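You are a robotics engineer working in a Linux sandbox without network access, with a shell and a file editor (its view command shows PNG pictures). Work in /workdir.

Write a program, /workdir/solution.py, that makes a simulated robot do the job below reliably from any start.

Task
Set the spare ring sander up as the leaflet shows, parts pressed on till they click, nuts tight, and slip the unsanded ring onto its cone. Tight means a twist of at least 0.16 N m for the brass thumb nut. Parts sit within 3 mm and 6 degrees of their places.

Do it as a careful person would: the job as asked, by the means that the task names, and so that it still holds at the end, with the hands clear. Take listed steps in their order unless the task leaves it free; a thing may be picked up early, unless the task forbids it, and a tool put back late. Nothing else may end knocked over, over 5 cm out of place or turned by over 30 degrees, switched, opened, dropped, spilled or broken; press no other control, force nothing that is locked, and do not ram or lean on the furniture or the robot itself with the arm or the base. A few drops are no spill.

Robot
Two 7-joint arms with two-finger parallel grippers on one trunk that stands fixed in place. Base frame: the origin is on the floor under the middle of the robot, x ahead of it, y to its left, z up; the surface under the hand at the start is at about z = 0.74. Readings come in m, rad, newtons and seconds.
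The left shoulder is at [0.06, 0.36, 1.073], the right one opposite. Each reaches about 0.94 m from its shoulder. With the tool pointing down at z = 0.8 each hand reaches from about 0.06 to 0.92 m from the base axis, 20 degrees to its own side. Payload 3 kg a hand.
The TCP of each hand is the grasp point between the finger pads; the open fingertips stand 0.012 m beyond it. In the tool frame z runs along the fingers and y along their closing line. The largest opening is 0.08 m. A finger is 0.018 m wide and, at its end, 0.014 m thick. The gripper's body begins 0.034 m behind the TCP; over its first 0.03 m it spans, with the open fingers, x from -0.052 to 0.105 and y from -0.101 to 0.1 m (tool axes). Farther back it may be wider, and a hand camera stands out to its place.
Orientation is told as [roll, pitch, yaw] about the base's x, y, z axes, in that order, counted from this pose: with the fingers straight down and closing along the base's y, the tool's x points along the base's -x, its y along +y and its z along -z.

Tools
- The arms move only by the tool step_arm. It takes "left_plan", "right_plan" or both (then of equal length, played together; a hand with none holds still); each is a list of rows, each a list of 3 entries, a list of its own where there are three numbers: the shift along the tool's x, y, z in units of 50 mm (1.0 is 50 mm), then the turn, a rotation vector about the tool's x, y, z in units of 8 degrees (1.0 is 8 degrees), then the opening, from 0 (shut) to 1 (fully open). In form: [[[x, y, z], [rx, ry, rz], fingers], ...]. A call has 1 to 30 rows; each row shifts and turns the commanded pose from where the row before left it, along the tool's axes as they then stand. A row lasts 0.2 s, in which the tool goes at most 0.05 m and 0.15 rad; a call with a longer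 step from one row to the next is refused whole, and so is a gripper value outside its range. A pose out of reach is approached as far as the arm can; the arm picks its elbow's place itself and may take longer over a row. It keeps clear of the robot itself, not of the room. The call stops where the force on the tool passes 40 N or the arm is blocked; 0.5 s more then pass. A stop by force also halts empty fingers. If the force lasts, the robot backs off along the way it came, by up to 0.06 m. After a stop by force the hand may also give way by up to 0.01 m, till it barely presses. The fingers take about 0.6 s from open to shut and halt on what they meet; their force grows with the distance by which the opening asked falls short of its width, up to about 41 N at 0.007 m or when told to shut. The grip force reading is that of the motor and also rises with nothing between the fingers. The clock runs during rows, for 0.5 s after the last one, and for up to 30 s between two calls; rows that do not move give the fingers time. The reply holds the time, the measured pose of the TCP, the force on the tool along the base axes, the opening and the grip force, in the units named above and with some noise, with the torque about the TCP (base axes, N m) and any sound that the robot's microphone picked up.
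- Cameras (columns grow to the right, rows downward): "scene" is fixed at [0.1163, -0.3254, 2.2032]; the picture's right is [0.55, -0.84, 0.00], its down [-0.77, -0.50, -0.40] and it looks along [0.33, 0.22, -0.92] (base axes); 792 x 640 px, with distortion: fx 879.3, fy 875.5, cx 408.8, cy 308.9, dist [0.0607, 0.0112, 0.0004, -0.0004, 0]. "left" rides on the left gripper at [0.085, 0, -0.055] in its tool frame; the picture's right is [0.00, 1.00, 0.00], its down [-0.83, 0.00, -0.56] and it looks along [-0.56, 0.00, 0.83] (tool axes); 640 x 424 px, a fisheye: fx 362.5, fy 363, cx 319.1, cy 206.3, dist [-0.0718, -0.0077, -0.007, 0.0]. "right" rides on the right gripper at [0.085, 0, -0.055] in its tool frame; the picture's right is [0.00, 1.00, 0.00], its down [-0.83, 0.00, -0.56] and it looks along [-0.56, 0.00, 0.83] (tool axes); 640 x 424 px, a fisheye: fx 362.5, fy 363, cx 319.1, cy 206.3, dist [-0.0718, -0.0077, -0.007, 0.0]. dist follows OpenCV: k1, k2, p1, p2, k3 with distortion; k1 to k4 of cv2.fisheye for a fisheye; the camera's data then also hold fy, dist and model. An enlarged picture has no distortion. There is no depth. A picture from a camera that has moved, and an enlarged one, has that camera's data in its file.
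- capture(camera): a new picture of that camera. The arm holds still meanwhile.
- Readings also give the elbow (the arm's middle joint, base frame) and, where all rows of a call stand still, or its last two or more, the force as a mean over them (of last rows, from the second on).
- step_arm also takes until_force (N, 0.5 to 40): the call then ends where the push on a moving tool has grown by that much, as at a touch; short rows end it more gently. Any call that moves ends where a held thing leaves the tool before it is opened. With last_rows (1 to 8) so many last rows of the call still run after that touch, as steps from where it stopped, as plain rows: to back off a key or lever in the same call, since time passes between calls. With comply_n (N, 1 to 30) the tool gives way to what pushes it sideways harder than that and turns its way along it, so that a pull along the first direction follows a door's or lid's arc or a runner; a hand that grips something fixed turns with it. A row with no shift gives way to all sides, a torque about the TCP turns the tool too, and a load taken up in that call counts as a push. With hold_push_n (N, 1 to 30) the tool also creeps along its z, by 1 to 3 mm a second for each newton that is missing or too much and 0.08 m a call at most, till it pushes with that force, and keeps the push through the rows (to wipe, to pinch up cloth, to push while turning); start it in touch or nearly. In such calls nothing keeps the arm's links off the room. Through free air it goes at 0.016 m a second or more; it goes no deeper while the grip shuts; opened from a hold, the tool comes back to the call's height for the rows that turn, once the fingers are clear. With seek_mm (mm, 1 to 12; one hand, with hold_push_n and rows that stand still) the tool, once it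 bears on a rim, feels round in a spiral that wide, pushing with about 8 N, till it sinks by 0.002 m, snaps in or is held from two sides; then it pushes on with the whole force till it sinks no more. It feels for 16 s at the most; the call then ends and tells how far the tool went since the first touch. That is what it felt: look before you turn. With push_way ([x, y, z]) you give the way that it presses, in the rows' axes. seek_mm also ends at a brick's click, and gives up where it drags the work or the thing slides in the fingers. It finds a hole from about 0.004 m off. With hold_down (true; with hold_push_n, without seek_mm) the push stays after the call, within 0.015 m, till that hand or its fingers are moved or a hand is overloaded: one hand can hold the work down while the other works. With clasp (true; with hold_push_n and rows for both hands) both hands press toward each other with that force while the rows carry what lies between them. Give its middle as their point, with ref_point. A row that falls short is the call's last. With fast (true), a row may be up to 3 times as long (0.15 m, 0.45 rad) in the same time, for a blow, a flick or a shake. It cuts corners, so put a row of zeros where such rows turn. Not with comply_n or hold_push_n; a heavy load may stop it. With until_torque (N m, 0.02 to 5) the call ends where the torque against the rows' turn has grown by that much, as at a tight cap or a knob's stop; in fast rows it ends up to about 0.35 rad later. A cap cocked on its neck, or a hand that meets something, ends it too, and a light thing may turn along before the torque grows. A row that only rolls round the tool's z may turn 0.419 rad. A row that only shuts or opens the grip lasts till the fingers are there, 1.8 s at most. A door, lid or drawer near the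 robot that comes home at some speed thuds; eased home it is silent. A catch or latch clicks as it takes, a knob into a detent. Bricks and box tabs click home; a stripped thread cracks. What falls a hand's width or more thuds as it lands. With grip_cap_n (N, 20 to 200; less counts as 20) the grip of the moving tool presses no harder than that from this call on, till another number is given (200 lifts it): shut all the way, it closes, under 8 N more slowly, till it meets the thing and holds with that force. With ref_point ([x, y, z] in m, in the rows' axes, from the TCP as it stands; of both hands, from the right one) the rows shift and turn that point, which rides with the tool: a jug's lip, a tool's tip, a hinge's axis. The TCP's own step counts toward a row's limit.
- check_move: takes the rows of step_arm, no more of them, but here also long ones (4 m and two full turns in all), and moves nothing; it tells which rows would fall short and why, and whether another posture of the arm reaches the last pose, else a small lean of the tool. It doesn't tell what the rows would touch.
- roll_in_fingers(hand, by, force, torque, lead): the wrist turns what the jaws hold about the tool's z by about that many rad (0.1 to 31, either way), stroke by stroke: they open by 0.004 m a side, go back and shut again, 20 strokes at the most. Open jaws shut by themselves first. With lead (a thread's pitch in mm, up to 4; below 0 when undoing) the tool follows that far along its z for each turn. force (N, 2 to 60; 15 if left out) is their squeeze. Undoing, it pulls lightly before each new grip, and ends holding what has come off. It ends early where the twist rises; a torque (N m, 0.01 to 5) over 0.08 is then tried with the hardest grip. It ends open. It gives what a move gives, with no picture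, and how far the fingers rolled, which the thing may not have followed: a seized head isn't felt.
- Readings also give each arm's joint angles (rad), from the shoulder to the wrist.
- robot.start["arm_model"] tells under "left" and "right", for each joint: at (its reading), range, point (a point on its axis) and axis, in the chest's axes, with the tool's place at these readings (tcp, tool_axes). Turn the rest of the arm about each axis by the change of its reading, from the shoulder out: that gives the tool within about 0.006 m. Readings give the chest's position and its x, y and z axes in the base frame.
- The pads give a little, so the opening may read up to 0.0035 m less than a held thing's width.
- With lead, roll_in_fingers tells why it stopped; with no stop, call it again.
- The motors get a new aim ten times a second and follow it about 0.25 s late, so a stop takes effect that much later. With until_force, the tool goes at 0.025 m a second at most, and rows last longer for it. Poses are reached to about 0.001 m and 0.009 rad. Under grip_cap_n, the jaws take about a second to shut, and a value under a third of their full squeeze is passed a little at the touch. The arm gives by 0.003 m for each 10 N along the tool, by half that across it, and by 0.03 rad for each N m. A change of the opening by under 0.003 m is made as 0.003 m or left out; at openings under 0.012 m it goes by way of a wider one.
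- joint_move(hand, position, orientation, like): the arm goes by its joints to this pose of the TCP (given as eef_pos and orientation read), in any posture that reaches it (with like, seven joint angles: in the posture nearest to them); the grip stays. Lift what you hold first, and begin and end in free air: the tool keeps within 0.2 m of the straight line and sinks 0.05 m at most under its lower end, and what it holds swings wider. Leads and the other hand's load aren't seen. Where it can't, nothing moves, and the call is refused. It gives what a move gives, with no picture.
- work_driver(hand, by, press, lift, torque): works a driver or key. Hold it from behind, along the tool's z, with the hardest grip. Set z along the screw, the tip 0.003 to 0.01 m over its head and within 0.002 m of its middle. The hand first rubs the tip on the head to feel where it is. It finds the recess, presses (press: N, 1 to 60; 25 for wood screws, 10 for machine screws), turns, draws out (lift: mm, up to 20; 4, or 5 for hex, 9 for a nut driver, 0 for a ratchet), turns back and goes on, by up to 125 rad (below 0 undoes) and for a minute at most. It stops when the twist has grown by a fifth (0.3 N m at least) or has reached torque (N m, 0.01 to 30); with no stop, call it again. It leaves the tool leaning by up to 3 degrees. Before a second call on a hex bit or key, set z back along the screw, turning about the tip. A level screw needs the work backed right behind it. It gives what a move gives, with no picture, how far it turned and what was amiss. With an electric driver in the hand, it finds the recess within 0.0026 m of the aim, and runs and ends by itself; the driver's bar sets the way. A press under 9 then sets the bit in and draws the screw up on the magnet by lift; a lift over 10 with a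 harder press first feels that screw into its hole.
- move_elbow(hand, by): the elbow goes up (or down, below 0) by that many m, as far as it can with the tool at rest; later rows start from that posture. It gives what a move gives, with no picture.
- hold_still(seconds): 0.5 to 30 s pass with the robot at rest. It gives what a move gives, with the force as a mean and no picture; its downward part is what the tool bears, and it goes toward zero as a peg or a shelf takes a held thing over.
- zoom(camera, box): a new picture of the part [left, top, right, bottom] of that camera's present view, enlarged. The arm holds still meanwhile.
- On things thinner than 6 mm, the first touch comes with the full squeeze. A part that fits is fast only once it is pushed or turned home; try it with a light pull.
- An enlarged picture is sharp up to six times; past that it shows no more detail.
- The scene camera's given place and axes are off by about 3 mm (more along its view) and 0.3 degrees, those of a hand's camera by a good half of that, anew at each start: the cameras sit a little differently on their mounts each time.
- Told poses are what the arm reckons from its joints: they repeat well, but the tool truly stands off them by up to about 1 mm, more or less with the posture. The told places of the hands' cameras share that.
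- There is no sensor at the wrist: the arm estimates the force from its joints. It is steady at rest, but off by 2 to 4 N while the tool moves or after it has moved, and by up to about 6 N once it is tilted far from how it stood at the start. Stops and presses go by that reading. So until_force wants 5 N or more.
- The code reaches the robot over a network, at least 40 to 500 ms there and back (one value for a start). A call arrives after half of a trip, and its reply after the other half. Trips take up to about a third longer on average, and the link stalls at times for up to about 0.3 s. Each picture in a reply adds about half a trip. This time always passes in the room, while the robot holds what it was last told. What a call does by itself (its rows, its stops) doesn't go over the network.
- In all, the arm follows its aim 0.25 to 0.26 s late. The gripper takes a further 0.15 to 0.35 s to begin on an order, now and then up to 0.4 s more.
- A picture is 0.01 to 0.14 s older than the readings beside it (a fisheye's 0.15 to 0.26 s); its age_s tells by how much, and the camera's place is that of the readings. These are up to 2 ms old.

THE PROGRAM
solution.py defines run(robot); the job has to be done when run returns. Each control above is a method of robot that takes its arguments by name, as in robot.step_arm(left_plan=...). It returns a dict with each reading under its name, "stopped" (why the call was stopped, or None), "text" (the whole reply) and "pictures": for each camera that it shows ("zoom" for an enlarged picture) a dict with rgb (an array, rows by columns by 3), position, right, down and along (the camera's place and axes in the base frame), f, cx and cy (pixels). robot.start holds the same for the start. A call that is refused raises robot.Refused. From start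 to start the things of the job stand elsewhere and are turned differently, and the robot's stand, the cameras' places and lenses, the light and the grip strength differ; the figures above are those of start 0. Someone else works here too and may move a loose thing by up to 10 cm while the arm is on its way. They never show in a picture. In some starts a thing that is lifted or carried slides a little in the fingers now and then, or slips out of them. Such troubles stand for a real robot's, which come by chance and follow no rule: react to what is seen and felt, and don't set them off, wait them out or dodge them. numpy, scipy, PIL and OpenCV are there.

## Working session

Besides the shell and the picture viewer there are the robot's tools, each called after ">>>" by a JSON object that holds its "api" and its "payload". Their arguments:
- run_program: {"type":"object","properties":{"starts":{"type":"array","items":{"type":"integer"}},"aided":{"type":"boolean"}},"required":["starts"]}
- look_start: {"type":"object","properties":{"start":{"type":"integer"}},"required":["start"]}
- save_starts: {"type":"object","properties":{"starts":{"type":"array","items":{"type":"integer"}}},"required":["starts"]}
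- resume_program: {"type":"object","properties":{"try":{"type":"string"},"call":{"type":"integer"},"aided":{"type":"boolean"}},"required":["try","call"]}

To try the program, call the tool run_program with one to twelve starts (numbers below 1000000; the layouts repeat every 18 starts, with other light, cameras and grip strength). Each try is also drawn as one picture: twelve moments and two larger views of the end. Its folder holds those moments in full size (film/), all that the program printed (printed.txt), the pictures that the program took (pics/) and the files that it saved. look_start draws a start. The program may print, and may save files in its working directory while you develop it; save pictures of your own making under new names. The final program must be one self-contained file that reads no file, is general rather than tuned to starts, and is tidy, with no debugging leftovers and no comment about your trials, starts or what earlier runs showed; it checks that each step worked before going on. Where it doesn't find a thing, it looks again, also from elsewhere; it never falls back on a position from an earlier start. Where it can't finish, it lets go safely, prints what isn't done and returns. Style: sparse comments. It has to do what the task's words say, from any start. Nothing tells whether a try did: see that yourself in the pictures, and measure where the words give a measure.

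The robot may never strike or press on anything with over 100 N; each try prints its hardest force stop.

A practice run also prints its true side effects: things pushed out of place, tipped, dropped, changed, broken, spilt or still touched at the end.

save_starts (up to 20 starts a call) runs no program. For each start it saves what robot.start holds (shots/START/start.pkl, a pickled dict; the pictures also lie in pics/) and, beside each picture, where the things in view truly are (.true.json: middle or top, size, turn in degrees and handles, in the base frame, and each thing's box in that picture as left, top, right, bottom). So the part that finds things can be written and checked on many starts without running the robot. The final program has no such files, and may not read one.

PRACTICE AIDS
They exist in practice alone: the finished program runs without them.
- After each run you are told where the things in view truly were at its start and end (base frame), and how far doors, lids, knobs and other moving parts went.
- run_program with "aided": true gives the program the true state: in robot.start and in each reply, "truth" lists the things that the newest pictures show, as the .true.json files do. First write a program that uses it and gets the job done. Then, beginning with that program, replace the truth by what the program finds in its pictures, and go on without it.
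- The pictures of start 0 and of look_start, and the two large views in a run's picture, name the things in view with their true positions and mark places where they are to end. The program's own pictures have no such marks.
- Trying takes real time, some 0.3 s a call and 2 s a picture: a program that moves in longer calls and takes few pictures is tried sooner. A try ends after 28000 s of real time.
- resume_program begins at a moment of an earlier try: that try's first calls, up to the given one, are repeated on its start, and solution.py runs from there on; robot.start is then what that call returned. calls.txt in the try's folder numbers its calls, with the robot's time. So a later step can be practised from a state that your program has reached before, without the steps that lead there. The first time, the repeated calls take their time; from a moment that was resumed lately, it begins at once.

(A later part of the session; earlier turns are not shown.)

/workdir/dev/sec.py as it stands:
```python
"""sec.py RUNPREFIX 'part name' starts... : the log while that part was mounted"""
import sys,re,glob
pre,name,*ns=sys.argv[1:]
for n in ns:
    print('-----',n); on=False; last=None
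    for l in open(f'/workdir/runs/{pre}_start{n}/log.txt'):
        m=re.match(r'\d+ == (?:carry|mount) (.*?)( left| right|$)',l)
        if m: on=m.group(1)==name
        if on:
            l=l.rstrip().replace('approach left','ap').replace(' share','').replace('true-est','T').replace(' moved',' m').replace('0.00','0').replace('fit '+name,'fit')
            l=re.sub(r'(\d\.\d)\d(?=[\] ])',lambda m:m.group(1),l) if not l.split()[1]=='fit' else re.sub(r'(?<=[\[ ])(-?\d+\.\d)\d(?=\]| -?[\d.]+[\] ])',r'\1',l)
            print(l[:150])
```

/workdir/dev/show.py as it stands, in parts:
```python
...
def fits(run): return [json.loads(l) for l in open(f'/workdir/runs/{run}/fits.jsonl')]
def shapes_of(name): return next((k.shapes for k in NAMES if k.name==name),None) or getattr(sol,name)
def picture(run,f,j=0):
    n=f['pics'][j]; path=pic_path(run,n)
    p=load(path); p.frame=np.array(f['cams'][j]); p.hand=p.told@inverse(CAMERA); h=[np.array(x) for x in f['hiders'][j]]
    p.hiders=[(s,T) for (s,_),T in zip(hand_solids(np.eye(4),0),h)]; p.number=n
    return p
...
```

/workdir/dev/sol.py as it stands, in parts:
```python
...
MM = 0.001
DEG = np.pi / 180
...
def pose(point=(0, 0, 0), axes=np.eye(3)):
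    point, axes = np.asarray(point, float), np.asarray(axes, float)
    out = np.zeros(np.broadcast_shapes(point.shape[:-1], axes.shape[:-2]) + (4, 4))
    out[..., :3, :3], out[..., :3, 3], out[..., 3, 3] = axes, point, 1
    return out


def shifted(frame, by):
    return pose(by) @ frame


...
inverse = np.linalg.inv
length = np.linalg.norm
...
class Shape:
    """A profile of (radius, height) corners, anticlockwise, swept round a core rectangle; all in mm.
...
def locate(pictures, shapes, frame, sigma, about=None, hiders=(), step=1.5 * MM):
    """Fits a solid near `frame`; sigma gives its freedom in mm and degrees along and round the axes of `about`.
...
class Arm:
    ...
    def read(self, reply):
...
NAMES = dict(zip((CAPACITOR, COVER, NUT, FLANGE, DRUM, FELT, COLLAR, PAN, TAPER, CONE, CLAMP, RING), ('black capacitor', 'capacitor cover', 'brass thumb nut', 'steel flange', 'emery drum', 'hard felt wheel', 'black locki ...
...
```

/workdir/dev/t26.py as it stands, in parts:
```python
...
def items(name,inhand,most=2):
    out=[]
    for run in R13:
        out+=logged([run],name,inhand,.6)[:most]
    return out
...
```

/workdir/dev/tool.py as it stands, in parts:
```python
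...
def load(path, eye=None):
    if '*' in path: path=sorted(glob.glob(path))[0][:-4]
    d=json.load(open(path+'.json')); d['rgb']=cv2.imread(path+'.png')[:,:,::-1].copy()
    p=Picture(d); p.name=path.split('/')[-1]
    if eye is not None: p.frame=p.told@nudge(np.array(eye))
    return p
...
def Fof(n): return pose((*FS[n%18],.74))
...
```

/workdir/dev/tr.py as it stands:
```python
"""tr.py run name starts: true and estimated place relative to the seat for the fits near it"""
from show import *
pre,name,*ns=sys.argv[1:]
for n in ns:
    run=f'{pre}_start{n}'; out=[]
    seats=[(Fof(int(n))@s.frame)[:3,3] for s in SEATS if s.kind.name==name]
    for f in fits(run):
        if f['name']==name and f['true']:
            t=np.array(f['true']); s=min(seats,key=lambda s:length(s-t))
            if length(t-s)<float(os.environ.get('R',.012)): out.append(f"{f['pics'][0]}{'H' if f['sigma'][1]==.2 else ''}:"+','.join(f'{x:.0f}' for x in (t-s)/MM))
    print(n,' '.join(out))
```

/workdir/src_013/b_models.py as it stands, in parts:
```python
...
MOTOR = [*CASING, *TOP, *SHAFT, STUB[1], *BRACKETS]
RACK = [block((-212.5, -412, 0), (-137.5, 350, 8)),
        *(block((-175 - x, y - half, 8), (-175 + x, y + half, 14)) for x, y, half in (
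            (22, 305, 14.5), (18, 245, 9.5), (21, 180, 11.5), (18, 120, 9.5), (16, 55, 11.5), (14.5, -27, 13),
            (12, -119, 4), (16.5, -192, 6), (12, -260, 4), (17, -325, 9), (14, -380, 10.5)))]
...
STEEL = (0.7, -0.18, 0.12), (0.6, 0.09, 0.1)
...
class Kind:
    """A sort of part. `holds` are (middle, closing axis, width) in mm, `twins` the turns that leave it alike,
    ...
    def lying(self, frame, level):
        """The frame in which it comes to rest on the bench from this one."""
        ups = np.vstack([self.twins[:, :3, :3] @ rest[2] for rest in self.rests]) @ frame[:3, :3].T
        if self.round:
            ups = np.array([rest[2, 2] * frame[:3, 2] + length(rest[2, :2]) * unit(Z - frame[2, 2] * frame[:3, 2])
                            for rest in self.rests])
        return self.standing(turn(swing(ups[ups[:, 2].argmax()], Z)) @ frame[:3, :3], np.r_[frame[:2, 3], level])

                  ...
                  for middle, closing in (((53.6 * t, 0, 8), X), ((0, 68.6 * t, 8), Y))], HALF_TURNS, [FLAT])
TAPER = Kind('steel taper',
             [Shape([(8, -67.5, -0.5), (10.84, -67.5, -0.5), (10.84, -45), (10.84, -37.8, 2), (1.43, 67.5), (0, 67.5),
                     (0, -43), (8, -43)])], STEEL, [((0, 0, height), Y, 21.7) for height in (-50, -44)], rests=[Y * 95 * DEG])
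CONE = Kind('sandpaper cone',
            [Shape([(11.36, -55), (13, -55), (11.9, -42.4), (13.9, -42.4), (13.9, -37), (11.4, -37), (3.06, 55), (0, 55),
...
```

View /tmp/m.png

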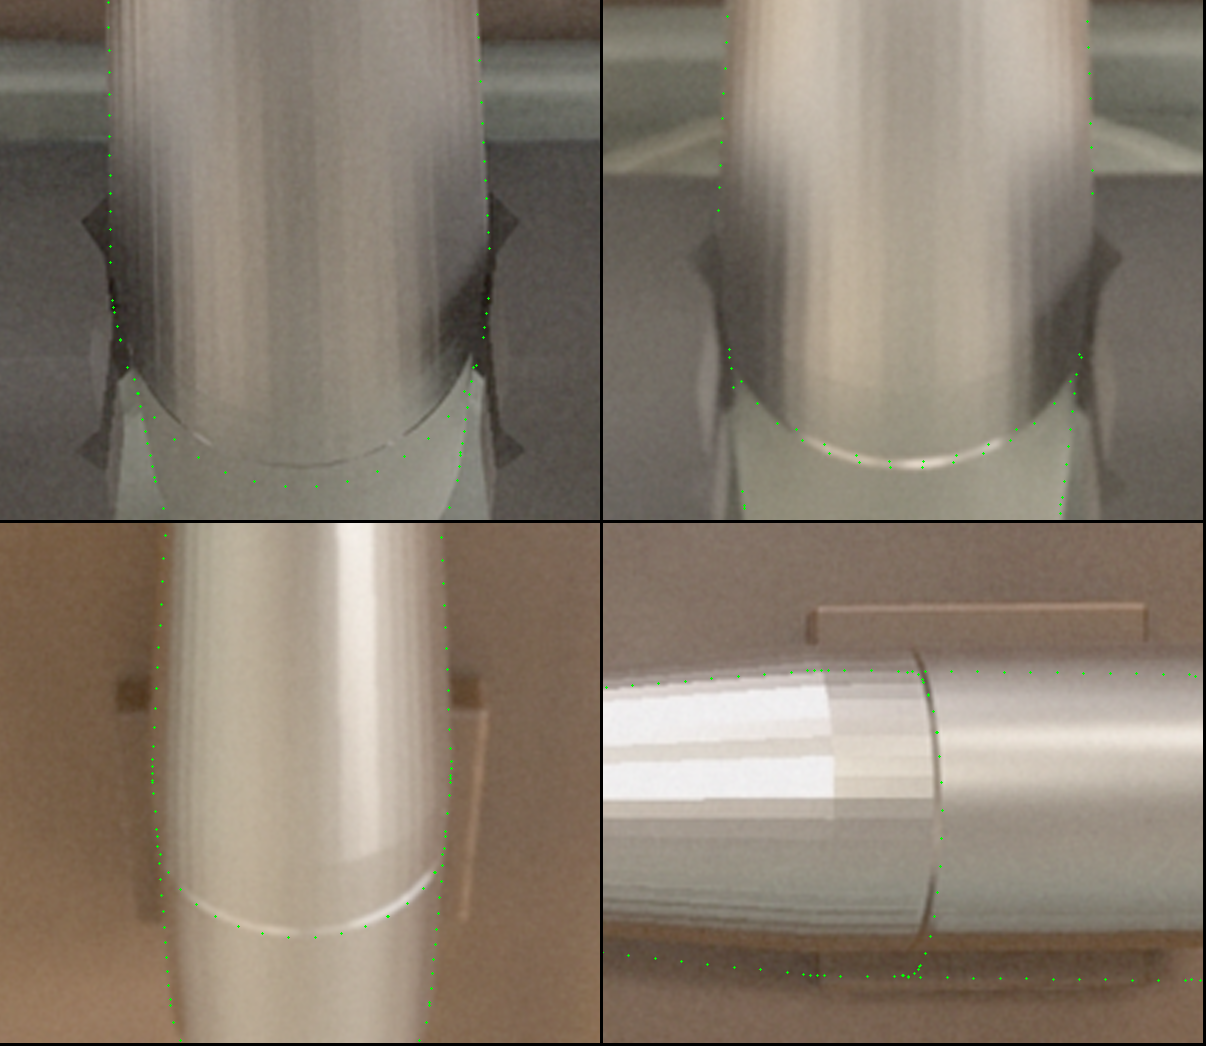

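```bash
cd /workdir && python - <<'E'
p='src/b_models.py'; s=open(p).read()
old=s[s.index("TAPER = Kind("):s.index("CONE = Kind(")]
new='''TAPER = Kind('steel taper',
             [Shape([(8, -67.5, -0.5), (11.5, -67.5, -0.5), (11.5, -45), (11.5, -37.5, 2), (1.5, 67.5), (0, 67.5),
                     (0, -43), (8, -43)])], STEEL, [((0, 0, height), Y, 23) for height in (-50, -44)], rests=[Y * 95 * DEG])
'''
s=s.replace(old,new); open(p,'w').write(s)
E
cd dev; cat > ev.py <<'E'
"""ev.py runprefix names... : replay logged fits from near the truth; error statistics"""
from show import *
from multiprocessing import Pool
def kind_of(f): return 'H' if f['sigma'][1]==.2 else 'R' if f['sigma'][0]==3 else 'P' if f['sigma'][0]==.7 else 'I'
def job(a):
    run,f=a; rng=np.random.default_rng(f['pics'][0]); F=Fof(int(run.split('start')[1]))
    p=picture(run,f); T=np.array(f['frame']); T[:3,3]=f['true']; shapes=shapes_of(f['name']); hid=[([*MOTOR,*RACK],F)]; k=kind_of(f)
    if k=='H':
        T0=p.hand@pose(rng.normal(size=3)*[.8,0,.8]*MM)@inverse(p.hand)@T
        G,sh=locate([p],shapes,T0,(1.5,.3,1.5,1,3,1),p.hand@pose(Z*6*MM),hid,MM)
    elif k=='R':
        G,sh=locate([p],shapes,shifted(T,rng.normal(size=3)*[1.5,1.5,.3]*MM),(3,3,.5,0,0,3),hiders=hid)
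    else:
        G,sh=locate([p],shapes,T@pose(rng.normal(size=3)*[.5,.5,1.5]*MM),(1,1,2.5,1,1,1),T,hid,MM)
    return run,f['name'],k,f['pics'][0],sh,(G-T)[:3,3]/MM,G
if __name__=='__main__':
    pre=sys.argv[1]; todo=[]
    for run in sorted(os.path.basename(d) for d in glob.glob(f'/workdir/runs/{pre}_start*')):
        if run in ('013_start1','013_start17'): continue
        seen=set(); cnt={}
        for f in sorted(fits(run),key=lambda f:f['pics'][0]):
            if not f['true'] or (len(sys.argv)>2 and f['name'] not in sys.argv[2:]) or kind_of(f)=='I' or f['pics'][0] in seen: continue
            if run=='013_start5' and f['pics'][0]>300: continue
            if length(np.array(f['true'])-np.array(f['frame'])[:3,3])>.012: continue
            key=f['name'],kind_of(f); cnt[key]=cnt.get(key,0)+1
            if cnt[key]>4: continue
            seen.add(f['pics'][0]); todo.append((run,f))
    with Pool(2) as P: R=P.map(job,todo,4)
    pickle.dump(R,open('/tmp/ev.pkl','wb'))
    for name in dict.fromkeys(r[1] for r in R):
        for k in 'RHP':
            S=[r for r in R if r[1]==name and r[2]==k]
            if not S: continue
            e=np.array([r[5] for r in S]); sh=np.array([r[4] for r in S])
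            print(f'{name[:12]:12} {k} n{len(S):3} share {np.percentile(sh,(0,10,50))} mean {e.mean(0).round(1)} sd {e.std(0).round(1)}',' '.join(f"{r[0][9:]}/{r[3]}({r[4]:.2f}:{length(r[5]):.1f})" for r in sorted(S,key=lambda r:-length(r[5]))[:3] if length(r[5])>2.2))
E
time python ev.py 013
```

```text
capacitor    R n 30 share [0.77 0.8  0.95] mean [ 0.4  0.2 -0.3] sd [0.7 0.8 0.3] 
capacitor    H n 32 share [0.62 0.78 0.95] mean [ 0.2 -0.1 -0.5] sd [0.5 0.7 0.7] 7/77(0.69:2.6) 4/52(0.89:2.4) 6/86(0.63:2.3)
capacitor    P n 16 share [0.94 0.96 0.97] mean [ 0.2  0.2 -0.6] sd [0.5 0.6 0.5] 
capacitor co R n 12 share [0.71 0.73 0.79] mean [0.3 0.2 0. ] sd [0.7 0.8 0.4] 
capacitor co H n 19 share [0.46 0.58 0.68] mean [ 0.3 -0.1  0.2] sd [0.3 0.3 0.8] 
capacitor co P n  9 share [0.66 0.69 0.78] mean [ 0.6 -0.2 -0.1] sd [0.4 0.5 0.5] 
thumb nut    R n 19 share [0.89 0.89 0.93] mean [ 0.2 -0.1  0. ] sd [0.7 0.6 0.3] 
thumb nut    H n 38 share [0.7  0.91 0.95] mean [ 0.3 -0.1 -0.6] sd [0.5 0.7 0.5] 
thumb nut    P n 38 share [0.89 0.92 0.94] mean [ 0.3  0.  -0.7] sd [0.5 0.5 0.5] 
flange       R n 20 share [0.91 0.92 0.94] mean [ 0.3  1.  -0.2] sd [0.4 0.8 0.2] 4/256(0.95:2.6) 2/179(0.93:2.3)
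flange       H n 40 share [0.52 0.82 0.88] mean [ 0.4  0.6 -0.4] sd [0.5 0.5 0.5] 
flange       P n 21 share [0.8  0.81 0.88] mean [ 0.4  0.9 -0.3] sd [0.5 0.8 0.4] 4/269(0.84:2.4) 2/200(0.86:2.2)
emery drum   R n 10 share [0.9  0.9  0.92] mean [0.3 0.6 0.2] sd [0.4 0.6 0.2] 
emery drum   H n 20 share [0.87 0.89 0.93] mean [ 0.3  0.5 -0.5] sd [0.5 0.6 0.6] 
emery drum   P n 12 share [0.91 0.91 0.93] mean [ 0.3  0.6 -0.6] sd [0.4 0.7 0.4] 
felt wheel   R n 10 share [0.84 0.85 0.86] mean [ 0.3  1.1 -0.2] sd [0.4 0.9 0.2] 2/144(0.87:2.4) 4/241(0.86:2.2)
felt wheel   H n 20 share [0.54 0.65 0.84] mean [ 0.3  0.4 -0.5] sd [0.5 0.6 0.4] 
felt wheel   P n 16 share [0.88 0.91 0.94] mean [ 0.2  1.  -0.5] sd [0.5 0.6 0.6] 2/163(0.96:2.5) 2/170(0.96:2.4) 2/177(0.95:2.3)
locking coll R n 11 share [0.81 0.82 0.86] mean [ 0.4  0.9 -0.1] sd [0.7 1.2 0.3] 2/202(0.86:3.0) 4/271(0.86:2.8)
locking coll H n 24 share [0.77 0.79 0.84] mean [ 0.5  0.5 -0.3] sd [0.5 0.5 0.5] 
locking coll P n 28 share [0.87 0.87 0.89] mean [ 0.4  0.8 -0.1] sd [0.4 0.8 0.4] 4/295(0.91:2.3) 4/312(0.88:2.3)
dust pan     R n  9 share [0.83 0.89 0.95] mean [-0.3 -0.4 -0.8] sd [0.5 0.7 0.4] 12/496(0.95:2.2)
dust pan     H n 18 share [0.8  0.85 0.91] mean [-0.  -0.4 -0.9] sd [0.2 0.5 0.5] 
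dust pan     P n  9 share [0.88 0.9  0.95] mean [ 0.1 -0.3 -1.3] sd [0.4 0.4 0.6] 16/315(0.93:2.3)
steel taper  R n 23 share [0.72 0.75 0.8 ] mean [-0.2 -0.9 -0.1] sd [1.1 1.9 0.4] 6/449(0.78:4.3) 7/475(0.86:3.8) 3/332(0.72:3.2)
steel taper  H n 33 share [0.74 0.76 0.82] mean [ 0.  -1.   1.3] sd [0.4 0.6 1.2] 4/398(0.84:3.4) 7/481(0.82:3.0) 0/408(0.76:3.0)
steel taper  P n  9 share [0.61 0.64 0.7 ] mean [ 0.2 -1.6  0.4] sd [0.4 0.8 0.4] 0/467(0.68:2.5) 2/433(0.72:2.5) 0/487(0.69:2.2)
sandpaper co R n  9 share [0.75 0.75 0.78] mean [ 0.1 -0.5  0. ] sd [0.4 0.8 0.3] 
sandpaper co H n 18 share [0.73 0.8  0.86] mean [ 0.1  0.3 -1. ] sd [0.5 0.5 0.7] 
sandpaper co P n 10 share [0.65 0.66 0.67] mean [ 0.2 -1.2 -0.3] sd [0.3 0.9 0.3] 0/610(0.66:3.0)
clamp ring   R n  8 share [0.87 0.88 0.91] mean [ 0.1 -0.9  0.1] sd [0.4 0.2 0.2] 
clamp ring   H n 16 share [0.64 0.66 0.95] mean [ 0.1 -1.1 -0.5] sd [0.4 0.3 0.5] 
clamp ring   P n  6 share [0.66 0.67 0.69] mean [ 0.1 -1.2 -0.2] sd [0.3 0.4 0.3] 
unsanded rin R n  7 share [0.89 0.89 0.91] mean [ 0.2 -0.7 -0.1] sd [0.4 0.3 0.3] 
unsanded rin H n 14 share [0.65 0.77 0.94] mean [-0.1 -0.8 -0.8] sd [0.3 0.3 0.6] 
unsanded rin P n  2 share [0.7  0.71 0.73] mean [-0.3 -0.9 -0.3] sd [0.3 0.3 0. ] 
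real	1m29.972s
user	2m55.264s
sys	0m2.443s
```

```bash
cd /workdir && sed -i 's/(11.5, -67.5, -0.5), (11.5, -45), (11.5, -37.5, 2), (1.5, 67.5)/(11.6, -67.5, -0.5), (11.6, -45), (11.6, -37.5, 2), (1.55, 67.5)/' src/b_models.py && cd dev && cat > ev2.py <<'E'
from ev import *
def job2(a):
    run,fs=a; F=Fof(int(run.split('start')[1])); p=picture(run,fs[0]); kind=next(k for k in NAMES if k.name==fs[0]['name'])
    size=length(kind.points,axis=1).max(); out=[]
    for f in fs:
        T=np.array(f['frame']); T=kind.lying(T,.74)
        G,sh=locate([p],kind.shapes,T,(2+size/MM/8,)*2+(.5,0,0,8),hiders=[([*MOTOR,*RACK],F)])
        out.append((sh,length(G[:3,3]-f['true'])/MM if f['true'] else 999,G[2,2]))
    return run,kind.name,fs[0]['pics'][0],sorted(out,reverse=True)
if __name__=='__main__':
    todo={}
    for run in sorted(os.path.basename(d) for d in glob.glob(f'/workdir/runs/{sys.argv[1]}_start*')):
        for f in fits(run):
            if f['name'] in [k.name for k in NAMES] and kind_of(f)=='I': todo.setdefault((run,f['pics'][0]),[]).append(f)
    with Pool(2) as P: R=P.map(job2,[(k[0],v) for k,v in todo.items()],2)
    for name in dict.fromkeys(r[1] for r in R):
        S=[r for r in R if r[1]==name]
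        print(name,'\n  good',' '.join(f"{r[3][0][0]:.2f}" for r in sorted(S,key=lambda r:r[3][0][0]) if r[3][0][1]<3),'\n  bad ',' '.join(f"{r[0][9:]}/{r[2]}({r[3][0][0]:.2f},{r[3][0][1]:.0f})" for r in sorted(S,key=lambda r:-r[3][0][0]) if r[3][0][1]>=3))
E
time python ev2.py 013
```

```text
dust pan 
  good 0.76 0.90 0.90 0.91 0.92 0.93 0.94 0.94 0.94 0.95 0.95 0.98 
  bad  5/29(0.90,4)
capacitor 
  good 0.69 0.83 0.83 0.84 0.84 0.84 0.86 0.90 0.94 0.96 0.96 
  bad  1/40(0.90,3) 16/75(0.59,336) 16/70(0.57,297)
capacitor cover 
  good 0.46 0.68 0.68 0.71 0.73 0.76 0.76 0.77 0.78 0.79 0.85 0.85 0.99 
  bad  5/65(0.64,366) 3/128(0.38,144) 12/36(0.31,404) 2/60(0.29,601) 5/49(0.29,319) 5/39(0.27,324) 5/42(0.26,328)
thumb nut 
  good 0.89 0.90 0.90 0.90 0.92 0.92 0.93 0.93 0.94 0.94 0.95 0.96 0.96 0.96 0.97 0.97 0.97 0.98 
  bad  5/71(0.93,4) 5/68(0.92,3)
sandpaper cone 
  good  
  bad  16/472(0.88,4) 13/478(0.84,4) 4/450(0.84,4) 3/463(0.82,4) 7/513(0.78,5) 3/491(0.78,4)
clamp ring 
  good  
  bad  3/516(0.81,3) 13/503(0.59,9) 4/476(0.48,11) 4/497(0.45,10) 16/496(0.43,17)
unsanded ring 
  good  
  bad  7/620(0.94,4) 3/602(0.52,11) 3/540(0.45,11) 7/597(0.45,787) 7/584(0.40,97) 4/521(0.35,13) 4/545(0.29,787) 3/593(0.29,551) 3/553(0.27,744) 4/535(0.25,790) 4/542(0.24,810) 3/547(0.24,749) 3/550(0.23,750) 3/590(0.22,510) 3/575(0.18,776) 4/532(0.17,793) 7/600(0.15,799) 3/580(0.15,772) 7/603(0.15,777) 7/610(0.14,799) 4/524(0.13,204) 4/528(0.00,269)
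steel taper 
  good  
  bad  7/488(0.70,20) 5/354(0.64,20)
real	0m35.155s
user	1m7.608s
sys	0m0.966s
```

```bash
cd /workdir/runs && grep -H "left the tool\|thud\|slipped" 013_start*/log.txt 011_start*/log.txt | cut -c1-130; grep -c "gripped" 013_start*/log.txt | tr '\n' ' '; echo; grep -H "TROUBLE" 013_start*/log.txt | cut -d' ' -f3- | sort | uniq -c | sort -rn | cut -c1-150; cd ../dev; rm -f /tmp/m.png; S=420 C=3 python show.py 013_start5 65 013_start16 75 013_start7 488 013_start3 463 516 602
```

```text
013_start16/log.txt:140 HEARD [heard: thud]
013_start16/log.txt:140 STOPPED stopped in row 5 (left hand): the held thing left the tool; the commanded pose is now the measured
013_start16/log.txt:140 TROUBLE capacitor it slipped out of the fingers
013_start16/log.txt:214 HEARD [heard: thud]
013_start16/log.txt:214 STOPPED stopped in row 12 (left hand): the held thing left the tool; the commanded pose is now the measure
013_start16/log.txt:214 TROUBLE capacitor cover it slipped out of the fingers
013_start3/log.txt:295 STOPPED stopped in row 4 (left hand): the held thing left the tool; the commanded pose is now the measured 
013_start3/log.txt:295 TROUBLE capacitor cover the left arm was stopped: stopped in row 4 (left hand): the held thing left the too
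013_start3/log.txt:297 TROUBLE capacitor cover it slipped out of the fingers
013_start7/log.txt:1749 HEARD [heard: thud]
013_start7/log.txt:1749 STOPPED stopped in row 3 (right hand): the held thing left the tool; the commanded pose is now the measure
013_start7/log.txt:1749 TROUBLE steel taper it slipped out of the fingers
013_start0/log.txt:16 013_start1/log.txt:0 013_start12/log.txt:16 013_start13/log.txt:20 013_start16/log.txt:19 013_start17/log.txt:0 013_start2/log.txt:11 013_start3/log.txt:20 013_start4/log.txt:16 013_start5/log.txt:20 013_start6/log.txt:18 013_start7/log.txt:16 
     15 steel taper it does not go on
      8 unsanded ring no free way for the hand
      6 sandpaper cone it is not on its seat
      6 clamp ring it is not on its seat
      5 sandpaper cone no grip will do
      5 capacitor it does not go on
      3 unsanded ring there is no place to lay it down
      3 unsanded ring no grip will do
      3 unsanded ring it is not seen in the fingers
      3 unsanded ring it is not on its seat
      3 sandpaper cone there is no place to lay it down
      3 sandpaper cone it is not seen in the fingers
      3 clamp ring there is no place to lay it down
      3 clamp ring no grip will do
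      3 clamp ring it was not found
      2 steel taper no grip will do
      2 steel taper no free way for the hand
      2 capacitor it is not where it was
      2 capacitor cover no grip will do
      2 capacitor cover it slipped out of the fingers
      1 thumb nut no grip will do
      1 steel taper there is no place to lay it down
      1 steel taper it slipped out of the fingers
      1 steel taper it is not on its seat
      1 locking collar it is not seen in the fingers
      1 dust pan it is not where it was
      1 capacitor the fingers did not close on it
      1 capacitor no grip will do
      1 capacitor it slipped out of the fingers
      1 capacitor cover the left arm was stopped: stopped in row 4 (left hand): the held thing left the tool; the commanded pose is now the measured o
      1 capacitor cover no free way for the hand
      1 capacitor cover it is not where it was
      1 capacitor cover it is not seen in the fingers
```

View /tmp/m.png

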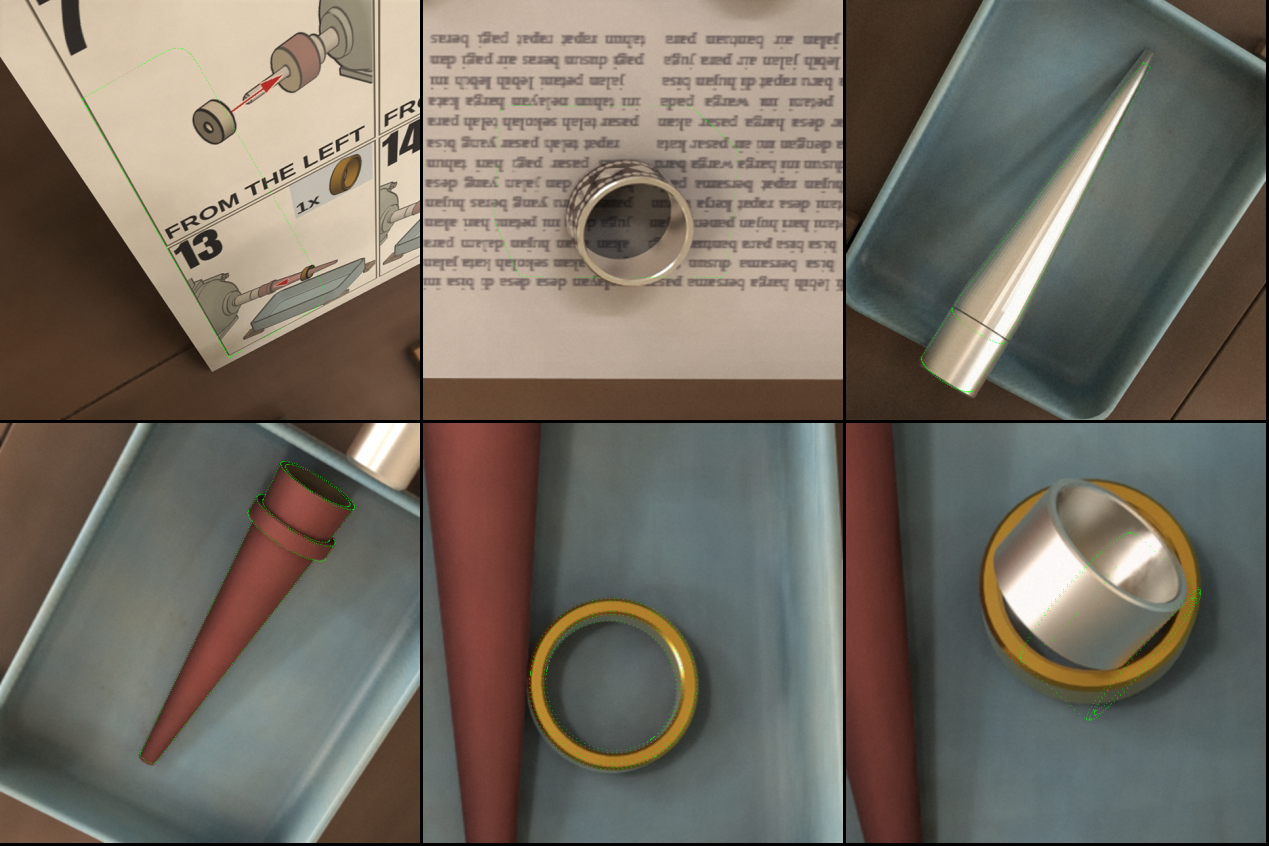

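```bash
cd /workdir/runs && awk '$1>=128 && $1<=141' 013_start16/calls.log | cut -c1-150; echo; awk '$1>=1738 && $1<=1750' 013_start7/calls.log | cut -c1-130; awk '$1>=141 && $1<=190' 013_start16/log.txt | grep -v "^1.. fit" | cut -c1-150
```

```text
132 61 l [463.3 381.5 825.1] -60/35 F [0.70 -1.80 1.20] op 36.5 q [0.19 0.27 -0.08 2.44 -0.60 0.90 -0.46] room 1.38 elbow [1.01 6.63 0.58] W 303 [left
132 off [0.15 -0.22 -0.41] 0.44
132 62 picture
134 63 l [467.7 381.6 775.5] -60/35 F [-0.60 -0.40 0.40] op 36.5 q [0.19 0.42 -0.09 2.39 -0.63 0.82 -0.39] room 1.32 elbow [1.48 11.5 -0.30] W 307 [le
134 off [-0.06 -0.26 -0.27] 0.22
136 64 l [467.8 381.9 765.6] -60/35 F [-0.30 -2.10 0.10] op 36.5 q [0.19 0.45 -0.09 2.38 -0.64 0.81 -0.38] room 1.31 elbow [1.80 13.5 0.06] W 309 [lef
137 65 l [467.9 381.9 765.6] -60/35 F [-0.20 -2.10 0.20] op 25.9 q [0.19 0.45 -0.09 2.38 -0.64 0.81 -0.38] room 1.31 elbow [1.84 13.5 0.03] W 311 [lef
138 66 l [468.1 382.5 825.9] -60/35 F [-1.60 -0.60 -0.80] op 25.9 q [0.19 0.28 -0.08 2.42 -0.59 0.92 -0.46] room 1.38 elbow [1.28 7.22 -0.50] W 315 [l
138 off [0.29 0.62 0.11] 0.19
140 67 l [467.6 382.0 976.4] -60/35 F [0.10 0.40 1.30] op 0.00 q [0.20 -0.06 -0.05 2.40 -0.50 1.25 -0.63] room 1.51 elbow [-0.08 -0.80 -0.58] W 319 [l
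141 68 l [490.2 348.7 949.1] -60/34 F [0.00 -0.50 1.00] op 79.9 q [0.22 0.06 -0.02 2.33 -0.46 1.22 -0.59] room 1.54 elbow [0.21 0.42 -0.17] W 322 [lef
141 off [0.26 0.07 0.01] 0.23
141 69 picture
141 70 picture

1738 479 r [562.1 2.10 830.4] 90/-15 F [1.20 1.10 -1.70] op 20.8 q [0.29 0.55 0.31 2.06 0.15 0.42 -1.16] room 0.74 elbow [-26.4 41
1738 off [-0.31 0.28 0.19] 0.17
1742 480 r [736.6 -118.5 834.1] 90/-15 F [1.90 1.80 -1.60] op 20.8 q [0.11 0.80 0.24 1.56 0.13 0.73 -1.39] room 1.48 elbow [-10.2 
1742 off [0.06 -0.45 -0.16] 0.25
1742 481 picture
1743 482 r [736.5 -109.4 832.6] 90/-14 F [-0.10 0.60 -1.30] op 20.8 q [0.14 0.81 0.22 1.54 0.10 0.74 -1.37] room 1.49 elbow [-9.54
1745 483 r [736.4 -108.5 832.4] 90/-14 F [0.10 0.50 -1.70] op 20.8 q [0.14 0.81 0.22 1.54 0.10 0.74 -1.36] room 1.49 elbow [-9.58 
1748 484 r [736.6 -107.6 831.7] 90/-13 F [0.40 0.90 -1.60] op 20.7 q [0.14 0.81 0.22 1.53 0.10 0.74 -1.35] room 1.50 elbow [-10.3 
1749 485 r [737.3 -103.6 834.4] 90/-13 F [-0.70 2.30 -1.90] op 0.00 q [0.15 0.81 0.22 1.52 0.09 0.75 -1.34] room 1.52 elbow [-9.46
141 local [[0.18 [595.6 489.0]] [0.18 [595.6 489.0]] [0.16 [595.6 489.0]]]
141 == carry capacitor left -0/5 > -60/5 False 0.02
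154 TROUBLE capacitor it is not where it was
154 == find capacitor
158 local [[0.28 [606.5 564.6]] [0.28 [606.5 564.6]] [0.24 [606.5 564.6]]]
158 == carry capacitor left -0/0 > -150/0 False 0.07
168 == carry capacitor left -0/-5 > -150/-5 False 0.78
186 approach left 0.07 side [-0.51 0.08 -0.01] of 10 F [-1.30 -0.20 0.50] False
187 gripped 0.00 for 40.0
190 TROUBLE capacitor the fingers did not close on it
190 == carry capacitor cover left 45/-10 > -90/-10 True 0.09
```

```bash
cd /workdir/dev && python sec.py 013 "steel taper" 2 | sed -n 1,75p | grep -v "^[0-9]* off" | cut -c1-110 | tail -52; for n in 5 7 11; do echo "-- 009/$n"; grep -n -i "snap\|taper" ../runs/009_start$n/printed.txt | cut -c1-170 | head -12; done
```

```text
1100 fit [386] 0.80 m [0.1 -0.1 0.4] [0.0 0.3 0.2] T [0.0 6.2 -0.9]
1105 ap 2.1 side [0.0 -0 0.6] of 8 F [-1.6 -6.0 -0.2] False
1107 ap 22.6 side [0.1 -0 0.8] of 10 F [-0.3 -1.3 -1.4] True
1108 ap 22.2 side [0.1 -0 0.2] of 10 F [-0.7 -1.1 -1.5] True
1114 STOPPED stopped in row 3 (right hand): it sank and bears again, or is held from two sides; the commanded 
1114 felt 7.2 [0.0 -7.2 2.3]
1114 fit [392] 0.81 m [0.1 -0.0 0] [0.0 -2.3 -0.1] T [0.1 6.0 -1.2]
1118 TROUBLE steel taper it does not go on
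1122 fit [395] 0.81 m [0.7 -0.0 0.5] [0.0 0.2 0.0] T [-6.2 0.3 -0.4]
1126 ap 4.0 side [0.5 0.1 0] of 6 F [-2.0 -1.0 -1.1] True
1127 ap 4.1 side [-0 -0.1 -0] of 6 F [-2.2 -1.2 -1.5] True
1130 == carry steel taper right 180/-15 > 90/-10 True 0.42
1132 fit [402] 0.76 m [-6.5 -0.3 0.8] [0 0 0.8] T [1.1 -1.1 1.2]
1132 == carry steel taper right -179/-15 > 90/-10 True 0.42
1136 fit [404] 0.85 m [0.0 0.1 0.4] [0 0 0.0] T [1.0 -1.3 0.8]
1140 ap 0 side [-0.0 0.4 -0.0] of 10 F [-2.1 -0.3 -1.4] False
1141 gripped 22.4 for 21.7
1146 fit [410] 0.74 m [2.8 0.0 -1.8] [0.1 1.8 0.9] T [0.1 2.1 -1.5]
1151 ap 4.3 side [-0.2 0 -0.0] of 8 F [-1.9 0.7 -1.3] True
1153 ap 0.6 side [-0.4 0 0.0] of 8 F [0 -0.8 -1.8] False
1155 ap 12.0 side [-0.1 0 0.2] of 10 F [-0.3 0.9 -0.9] True
1157 ap 8.8 side [0.0 -0 0.3] of 10 F [-0.5 0.3 -0.7] True
1159 ap 5.8 side [0.0 -0 0.4] of 10 F [-1.4 -1.6 -1.3] True
1160 ap 5.7 side [-0 0 0] of 10 F [-1.4 -1.7 -1.4] True
1164 STOPPED stopped in row 3 (right hand): it sank and bears again, or is held from two sides; the commanded 
1164 felt 3.4 [-0.3 -3.4 1.0]
1164 fit [419] 0.69 m [-0.6 0.0 0.7] [-0.1 -0.4 -0.8] T [0.3 1.5 -1.2]
1164 in 2.6 clicks 0
1168 ap 6.3 side [0.1 -0 0] of 18 F [-7.5 -14.2 2.0] False
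1172 fit [423] 0.64 m [-0.0 -0.8 -0.5] [0.7 -0.0 -0] T [0.7 -0.3 -2.7]
1172 proud 1.1 fast False
1172 == press right 90/0
1181 ap 9.6 side [0.5 -0 0.4] of 20 F [-4.1 -17.5 2.7] False
1188 ap 12.7 side [1.0 -0 0.3] of 30 F [-6.1 -23.0 2.9] False
1197 ap 15.1 side [1.1 -0 0.5] of 38 F [-7.0 -26.2 2.8] False
1201 fit [433] 0.52 m [-0.2 -0.4 3.5] [0.1 -1.1 0] T [-0.7 3.1 -2.5]
1201 proud 4.6 fast False
1201 == press right 90/0
1209 ap 6.2 side [1.1 -0 -0.1] of 20 F [-1.9 -10.9 0.5] False
1216 ap 9.1 side [1.4 -0.0 -0.3] of 30 F [-2.3 -15.3 0.5] False
1225 ap 11.9 side [1.4 -0.0 0.4] of 38 F [-6.8 -21.7 3.7] False
1229 fit [443] 0.55 m [0.0 -0.5 0.8] [0.2 -0.7 0] T [-0.3 3.9 -2.5]
1229 proud 5.4 fast False
1229 == press right 90/0
1237 ap 5.5 side [0.2 0 0.5] of 20 F [-2.9 -10.4 0.3] False
1245 ap 8.5 side [0.8 0 0.5] of 30 F [-6.3 -16.4 2.6] False
1253 ap 11.5 side [0.8 0 0.6] of 38 F [-6.9 -21.0 3.5] False
1257 fit [453] 0.56 m [-0.0 0.4 0.1] [-0.3 -0.0 0] T [-0.9 4.1 -2.4]
1257 proud 5.6 fast False
1257 == press right 90/0
1265 ap 5.0 side [1.1 -0.0 0.0] of 20 F [-1.6 -10.2 0.6] False
1273 ap 8.4 side [1.2 -0.0 0.4] of 30 F [-3.5 -15.1 2.6] False
-- 009/5
2:steel taper shut W24 t=9.4 p=[0.5615, -0.0322, 0.7698] o=[0.003, -0.351, 1.569] F=[0.6, 1.3, 1.2] T=[-0.26, -0.01, 0.07] op=0.0218 g=49.0 stop=None []
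14:[('unsanded ring', [0.562, -0.38, 0.759], 90.0, 90), ('steel taper', [0.737, -0.168, 0.826], 89.0, 92), ('sandpaper cone', [0.562, -0.23, 0.761], 90.0, 90), ('brass cl
24:[('unsanded ring', [0.562, -0.38, 0.759], 90.0, 90), ('steel taper', [0.737, -0.168, 0.826], 95.0, 92), ('sandpaper cone', [0.737, -0.192, 0.825], 93.0, 92), ('brass c
35:push20 W271 t=70.2 p=[0.7376, -0.1623, 0.8318] o=[0.002, 0.009, 1.569] F=[-3.5, -19.3, 1.7] T=[-0.13, -0.17, 0.2] op=0.0275 g=49.0 stop=None ['heard: snap, snap']
40:[('unsanded ring', [0.562, -0.38, 0.759], 90.0, 90), ('steel taper', [0.738, -0.168, 0.826], 62.0, 92), ('sandpaper cone', [0.738, -0.19, 0.825], 21.0, 92), ('brass cl
48:[('unsanded ring', [0.737, -0.177, 0.826], 125.0, 92), ('steel taper', [0.737, -0.168, 0.826], 155.0, 92), ('sandpaper cone', [0.737, -0.19, 0.825], 102.0, 92), ('bras
-- 009/7
2:steel taper shut W23 t=9.2 p=[0.5625, 0.0186, 0.7707] o=[0.002, -0.349, 1.573] F=[-0.2, 0.6, -0.2] T=[-0.18, 0.14, -0.13] op=0.0217 g=43.3 stop=None []
14:[('unsanded ring', [0.562, -0.33, 0.759], 90.0, 90), ('steel taper', [0.739, -0.143, 0.748], 165.0, 95), ('sandpaper cone', [0.562, -0.18, 0.761], 90.0, 90), ('brass c
26:[('unsanded ring', [0.562, -0.33, 0.759], 90.0, 90), ('steel taper', [0.739, -0.143, 0.748], 163.0, 95), ('sandpaper cone', [0.768, -0.092, 0.75], -159.0, 97), ('brass
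42:[('unsanded ring', [0.562, -0.33, 0.759], 90.0, 90), ('steel taper', [0.738, -0.143, 0.748], 149.0, 95), ('sandpaper cone', [0.768, -0.092, 0.75], -164.0, 97), ('brass
52:[('unsanded ring', [0.722, -0.154, 0.751], 15.0, 145), ('steel taper', [0.74, -0.143, 0.748], 169.0, 95), ('sandpaper cone', [0.769, -0.091, 0.749], -164.0, 97), ('bra
-- 009/11
```

```bash
cd /workdir/dev && cat t11.py t14.py mock.py; python - <<'E'
import json
print(json.dumps(json.load(open('/workdir/shots/10/pics/000_scene.true.json'))['things'][:3]))
E
grep -h -A3 "== press left 0/0" ../runs/013_start{5,6,7}/log.txt | cut -c1-110 | head -14; grep -v "^$" ../runs/013_start6/printed.txt | tail -3 | cut -c1-300; python tr.py 013 "sandpaper cone" 6;  python tr.py 013 "clamp ring" 6; python tr.py 013 "unsanded ring" 6
```

```text
from tool import *
import sol
NAMES={'black capacitor':CAPACITOR,'capacitor cover':COVER,'brass thumb nut':NUT,'blue dust pan':PAN}
class FA:
    def __init__(s,side): s.side=side; s.name='LR'[side<0]; s.pose=pose((.33,.56*side,1.12),DOWN); s.load=None; s.gap=s.opening=.08
def alltruth(n):
    out=[]
    for cam in ('scene','left','right'):
        for t in json.load(open(f'/workdir/shots/{n}/pics/000_{cam}.true.json'))['things']:
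            if not any(t['name']==o['name'] and length(np.subtract(t['centre'],o['centre']))<.005 for o in out): out.append(t)
    return out
LEAF={0:(.11,-.3),1:(.11,-.26),2:(.115,-.25),3:(.085,-.33),4:(.087,-.363),5:(.085,-.26),6:(.1,-.37),7:(.1,-.37),8:(.11,-.28),9:(.066,-.374),10:(.09,-.25),11:(.07,-.33),12:(.1,-.35),13:(.09,-.33),14:(.085,-.376),15:(.09,-.27),16:(.1,-.33),17:(.08,-.38)}
def world(n):
    b=Bench(); b.motor=Fof(n); b.leaflets=[b.motor@pose((*LEAF[n],0))]; ts=alltruth(n)
    for p in b.parts:
        if p.seat.pocket is not None: p.frame=b.motor@p.seat.pocket
        else:
            t=next((t for t in ts if NAMES.get(t['name']) is p.kind),None)
            if t is None: continue
            ts.remove(t); R=turn(Z*(t['yaw']+90)*DEG)
            if p.kind is CAPACITOR: R=turn(Z*(t['yaw']-90)*DEG)@turn(Y*np.pi/2)
            p.frame=pose(t['centre'],R)
    return b
def desc(h):
    lean=swing(-Z,h[:3,2]); yaw=turn_of(turn(-lean)@h[:3,:3]@DOWN)[2]
    t=h[:3,:3].T@lean
    return f'{yaw/DEG:.0f}/{t[1]/DEG:.0f}'+(f'/{t[0]/DEG:.0f}' if abs(t[0])>.02 else '')
if __name__=='__main__':
  for n in map(int,sys.argv[1:]):
    b=world(n); arms=[FA(1),FA(-1)]; out=[]; T0=time.time()
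    for p in b.parts:
        if p.frame is None: out.append(p.kind.name+' unknown'); p.frame=b.motor@p.seat.frame; continue
        if os.environ.get('LOOSE') and p.seat.pocket is not None: p.frame=b.motor@p.seat.frame; continue
        s=p.kind.name.split()[-1]+':'; t0=time.time()
        try:
            for k in range(4):
                m=plan(b,arms,p); a=m.arm; arms.sort(key=lambda x:x is not a)
                s+=f' {a.name}{desc(m.source[0])}>{desc(m.target[0])}'+('' if m.seated else f'@{(m.frame-b.motor)[:2,3]*100}'.replace(' ',''))+f'({m.cost:.1f})'
                a.gap=a.opening=m.width+SPARE; b.route(a,m.source[-1]); a.pose=m.source[-1]; a.load=p; a.grip=m.grip; a.opening=m.width; p.frame=None
                b.route(a,shifted(m.target[0],p.seat.way*(p.seat.depth+.014)+p.seat.aside) if m.seated else m.target[-1])
                a.load=None; a.pose=m.target[-1]; p.frame=m.frame if m.seated else p.kind.lying(m.frame,.74)
                if m.seated: break
        except Trouble as e: s+=f' TROUBLE {e}'; p.frame=b.motor@p.seat.frame; arms[0].load=None; arms[0].pose=pose((.33,.56*arms[0].side,1.12),DOWN)
        if p.kind is NUT: p.frame=shifted(p.frame,-Z*.006)
        out.append(s+(f' [{time.time()-t0:.0f}s]' if time.time()-t0>4 else ''))
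    print(n,f'{time.time()-T0:.0f}s',' | '.join(out),flush=True)
from t11 import *
def diag(n,k):
    b=world(n)
    for j in range(k): b.parts[j].frame=b.motor@SEATS[j].frame
    p=b.parts[k]; kind=p.kind; print('layout',n,kind.name,'rel',((p.frame-b.motor)[:3,3]*1000).round(),'F',b.motor[:2,3],'xy-axes',p.frame[:2,1].round(2))
    tw=pose(axes=turn(np.arange(0,360,7.5)[:,None]*DEG*Z)) if kind.round else kind.twins
    names=['MOTOR','RACK','KEEP','LEAF']; sol=[(MOTOR,b.motor),(RACK,b.motor),(KEEP_OFF,b.motor),(LEAFLET,b.leaflets[0])]
    for q in b.parts:
        if q is not p and q.frame is not None: sol.append((q.kind.shapes,q.frame)); names.append(q.kind.name)
    for arm in (FA(1),FA(-1)):
        c=Choices(b,arm,p,p.frame@tw); idx=np.argwhere(np.isfinite(c.costs)); print('  ',arm.name,'reachable',len(idx))
        if not len(idx): continue
        idx=idx[RANDOM.permutation(len(idx))[:1500]]; res=[]
        for r,g in idx:
            h=c.frames[r]@c.grips[g]; pts=apply(h,hand_points(c.widths[g]+SPARE))
            D=np.array([distance(s,f,pts) for s,f in sol])-HAND_ROOM; i,j=np.unravel_index(D.argmin(),D.shape)
            res.append((D.min(),desc(h),names[i],(apply(inverse(h),pts[j][None])[0]*1000).round(),c.widths[g],r,g))
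        res.sort(key=lambda x:-x[0])
        for x in res[:3]: print('     ',round(x[0]*1000,1),*x[1:5],'way_out',round(1000*c.way_out(c.frames[x[5]],c.grips[x[6]],x[4])[0],1))
for a in sys.argv[1:]: diag(*map(int,a.split(',')))
"""kinematic smoke test: no physics, no pictures"""
from t11 import *
import sol
class Mock:
    class Refused(Exception): pass
    def __init__(s,n):
        s.p={'left':pose((.63,.25,1.08),DOWN),'right':pose((.56,-.24,1.12),DOWN)}; s.op={'left':.08,'right':.08}; s.t=0; s.calls=0; s.pics=0; s.rolls=0
        s.lens=json.load(open('/workdir/start0/pics/000_left.json'))
        s.start=s.reply(); s.start['pictures']={k:s.pic(k) for k in s.p}
    def pic(s,k):
        c=s.p[k]@CAMERA; return dict(s.lens,rgb=np.full((424,640,3),90,np.uint8),position=c[:3,3],right=c[:3,0],down=c[:3,1],along=c[:3,2])
    def reply(s,stopped=None,text=''):
        r=dict(time_s=s.t,stopped=stopped,text=text); s.calls+=1
        for k,p in s.p.items():
            r.update({k+'_eef_pos':p[:3,3].copy(),k+'_orientation':Rotation.from_matrix(p[:3,:3]@DOWN).as_euler('xyz'),k+'_opening':s.op[k],k+'_ft_force':[0.,0,0],k+'_joint angles':[0.]*7,k+'_elbow':np.zeros(3)})
        return r
    def step_arm(s,left_plan=None,right_plan=None,**o):
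        k,rows=('left',left_plan) if left_plan else ('right',right_plan); json.dumps([rows,o]); assert 0<len(rows)<=30
        for d,w,g in rows:
            assert length(d)<=1 and length(w)*8*DEG<=.15 and 0<=g<=1
            s.p[k]=s.p[k]@pose(np.array(d)*.05,turn(np.array(w)*8*DEG)); s.t+=.2
            if g*.08>s.op[k] or not s.held(k): s.op[k]=g*.08 if g or 'grip_cap_n' not in o else s.op[k]-SPARE
        s.t+=.7
        return s.reply(text='heard: snap' if o.get('until_force',0)>=25 else '')
    def held(s,k): return any(a.name==k and a.load for a in s.job.arms)
    def capture(s,camera): s.pics+=1; return dict(pictures={camera:s.pic(camera)})
    def zoom(s,camera,box): s.pics+=1; json.dumps(box); return dict(pictures={'zoom':s.pic(camera)})
    def roll_in_fingers(s,hand,**o): s.rolls+=1; s.t+=55; return s.reply('the twist rose to the torque' if s.rolls%3==0 else None)
def go(n):
    os.chdir('/tmp'); 
    for f in ('log.txt','calls.log'): open(f,'w')
    w=world(n); r=Mock(n); job=r.job=Job(r); t0=time.time()
    def loc(p,sh,f,sig,*a,**k):
        if sh is NUT.shapes and abs(f[2,3]-.954)<1e-4: f=shifted(f,-Z*.002)
        return f,.8
    sol.locate=loc; Arm.calibrate=lambda s:None
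    def fm(): job.bench.motor,job.bench.leaflets=w.motor,list(w.leaflets); return True
    job.find_motor=fm
    job.candidates=lambda part,*a:[(.8,w.parts[job.bench.parts.index(part)].frame)]
    job.survey()
    for p in job.bench.parts: job.mount(p)
    job.finish(); print(n,'done',[int(p.done) for p in job.bench.parts],'sim',round(r.t),'calls',r.calls,'pics',r.pics,'cpu',round(time.time()-t0))
if __name__=='__main__':
    for n in sys.argv[1:]: go(int(n))
[{"name": "blue dust pan", "centre": [0.598, -0.497, 0.758], "size": [0.14, 0.11, 0.036], "yaw": 173.0, "tilt": 0, "foot_top_z": [0.74, 0.776], "box": [491, 476, 672, 605]}, {"name": "unsanded ring", "centre": [0.612, -0.38, 0.759], "size": [0.022, 0.022, 0.012], "yaw": 90.0, "tilt": 90, "foot_top_z": [0.748, 0.77], "box": [500, 460, 522, 483]}, {"name": "steel flange", "centre": [0.612, 0.12, 0.765], "size": [0.033, 0.033, 0.01], "yaw": -90.0, "tilt": 90, "foot_top_z": [0.748, 0.781], "box": [311, 316, 331, 335]}]
272 == press left 0/0
283 approach left 12.0 side [-0.22 -0.52 -0.00] of 20 F [-2.90 1.40 18.3] False
290 HEARD [heard: snap]
290 approach left 12.3 side [-0.22 -0.42 -0.00] of 30 F [-5.00 3.30 18.4] False
--
250 == press left 0/0
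261 approach left 10.8 side [1.09 2.15 -0.00] of 20 F [-6.20 6.80 17.8] False
268 HEARD [heard: snap]
268 approach left 11.3 side [0.29 0.05 -0.00] of 30 F [-5.50 4.10 19.0] False
--
270 == press left 0/0
277 approach left 8.60 side [-0.37 -0.39 0.00] of 20 F [-4.20 2.10 14.0] False
284 approach left 11.7 side [-0.28 0.01 0.00] of 30 F [-8.70 2.80 18.6] False
292 approach left 14.1 side [-0.08 -0.39 -0.00] of 38 F [-7.70 3.00 21.3] False
capacitor cover: no free way for the hand
steel taper: it does not go on
Not done: locking collar
6 518H:0,0,0 522:0,0,-1 529:0,1,0
6 542H:0,1,-1 546:0,0,0 553:0,2,0
6 566H:0,2,0 569:0,1,0
```

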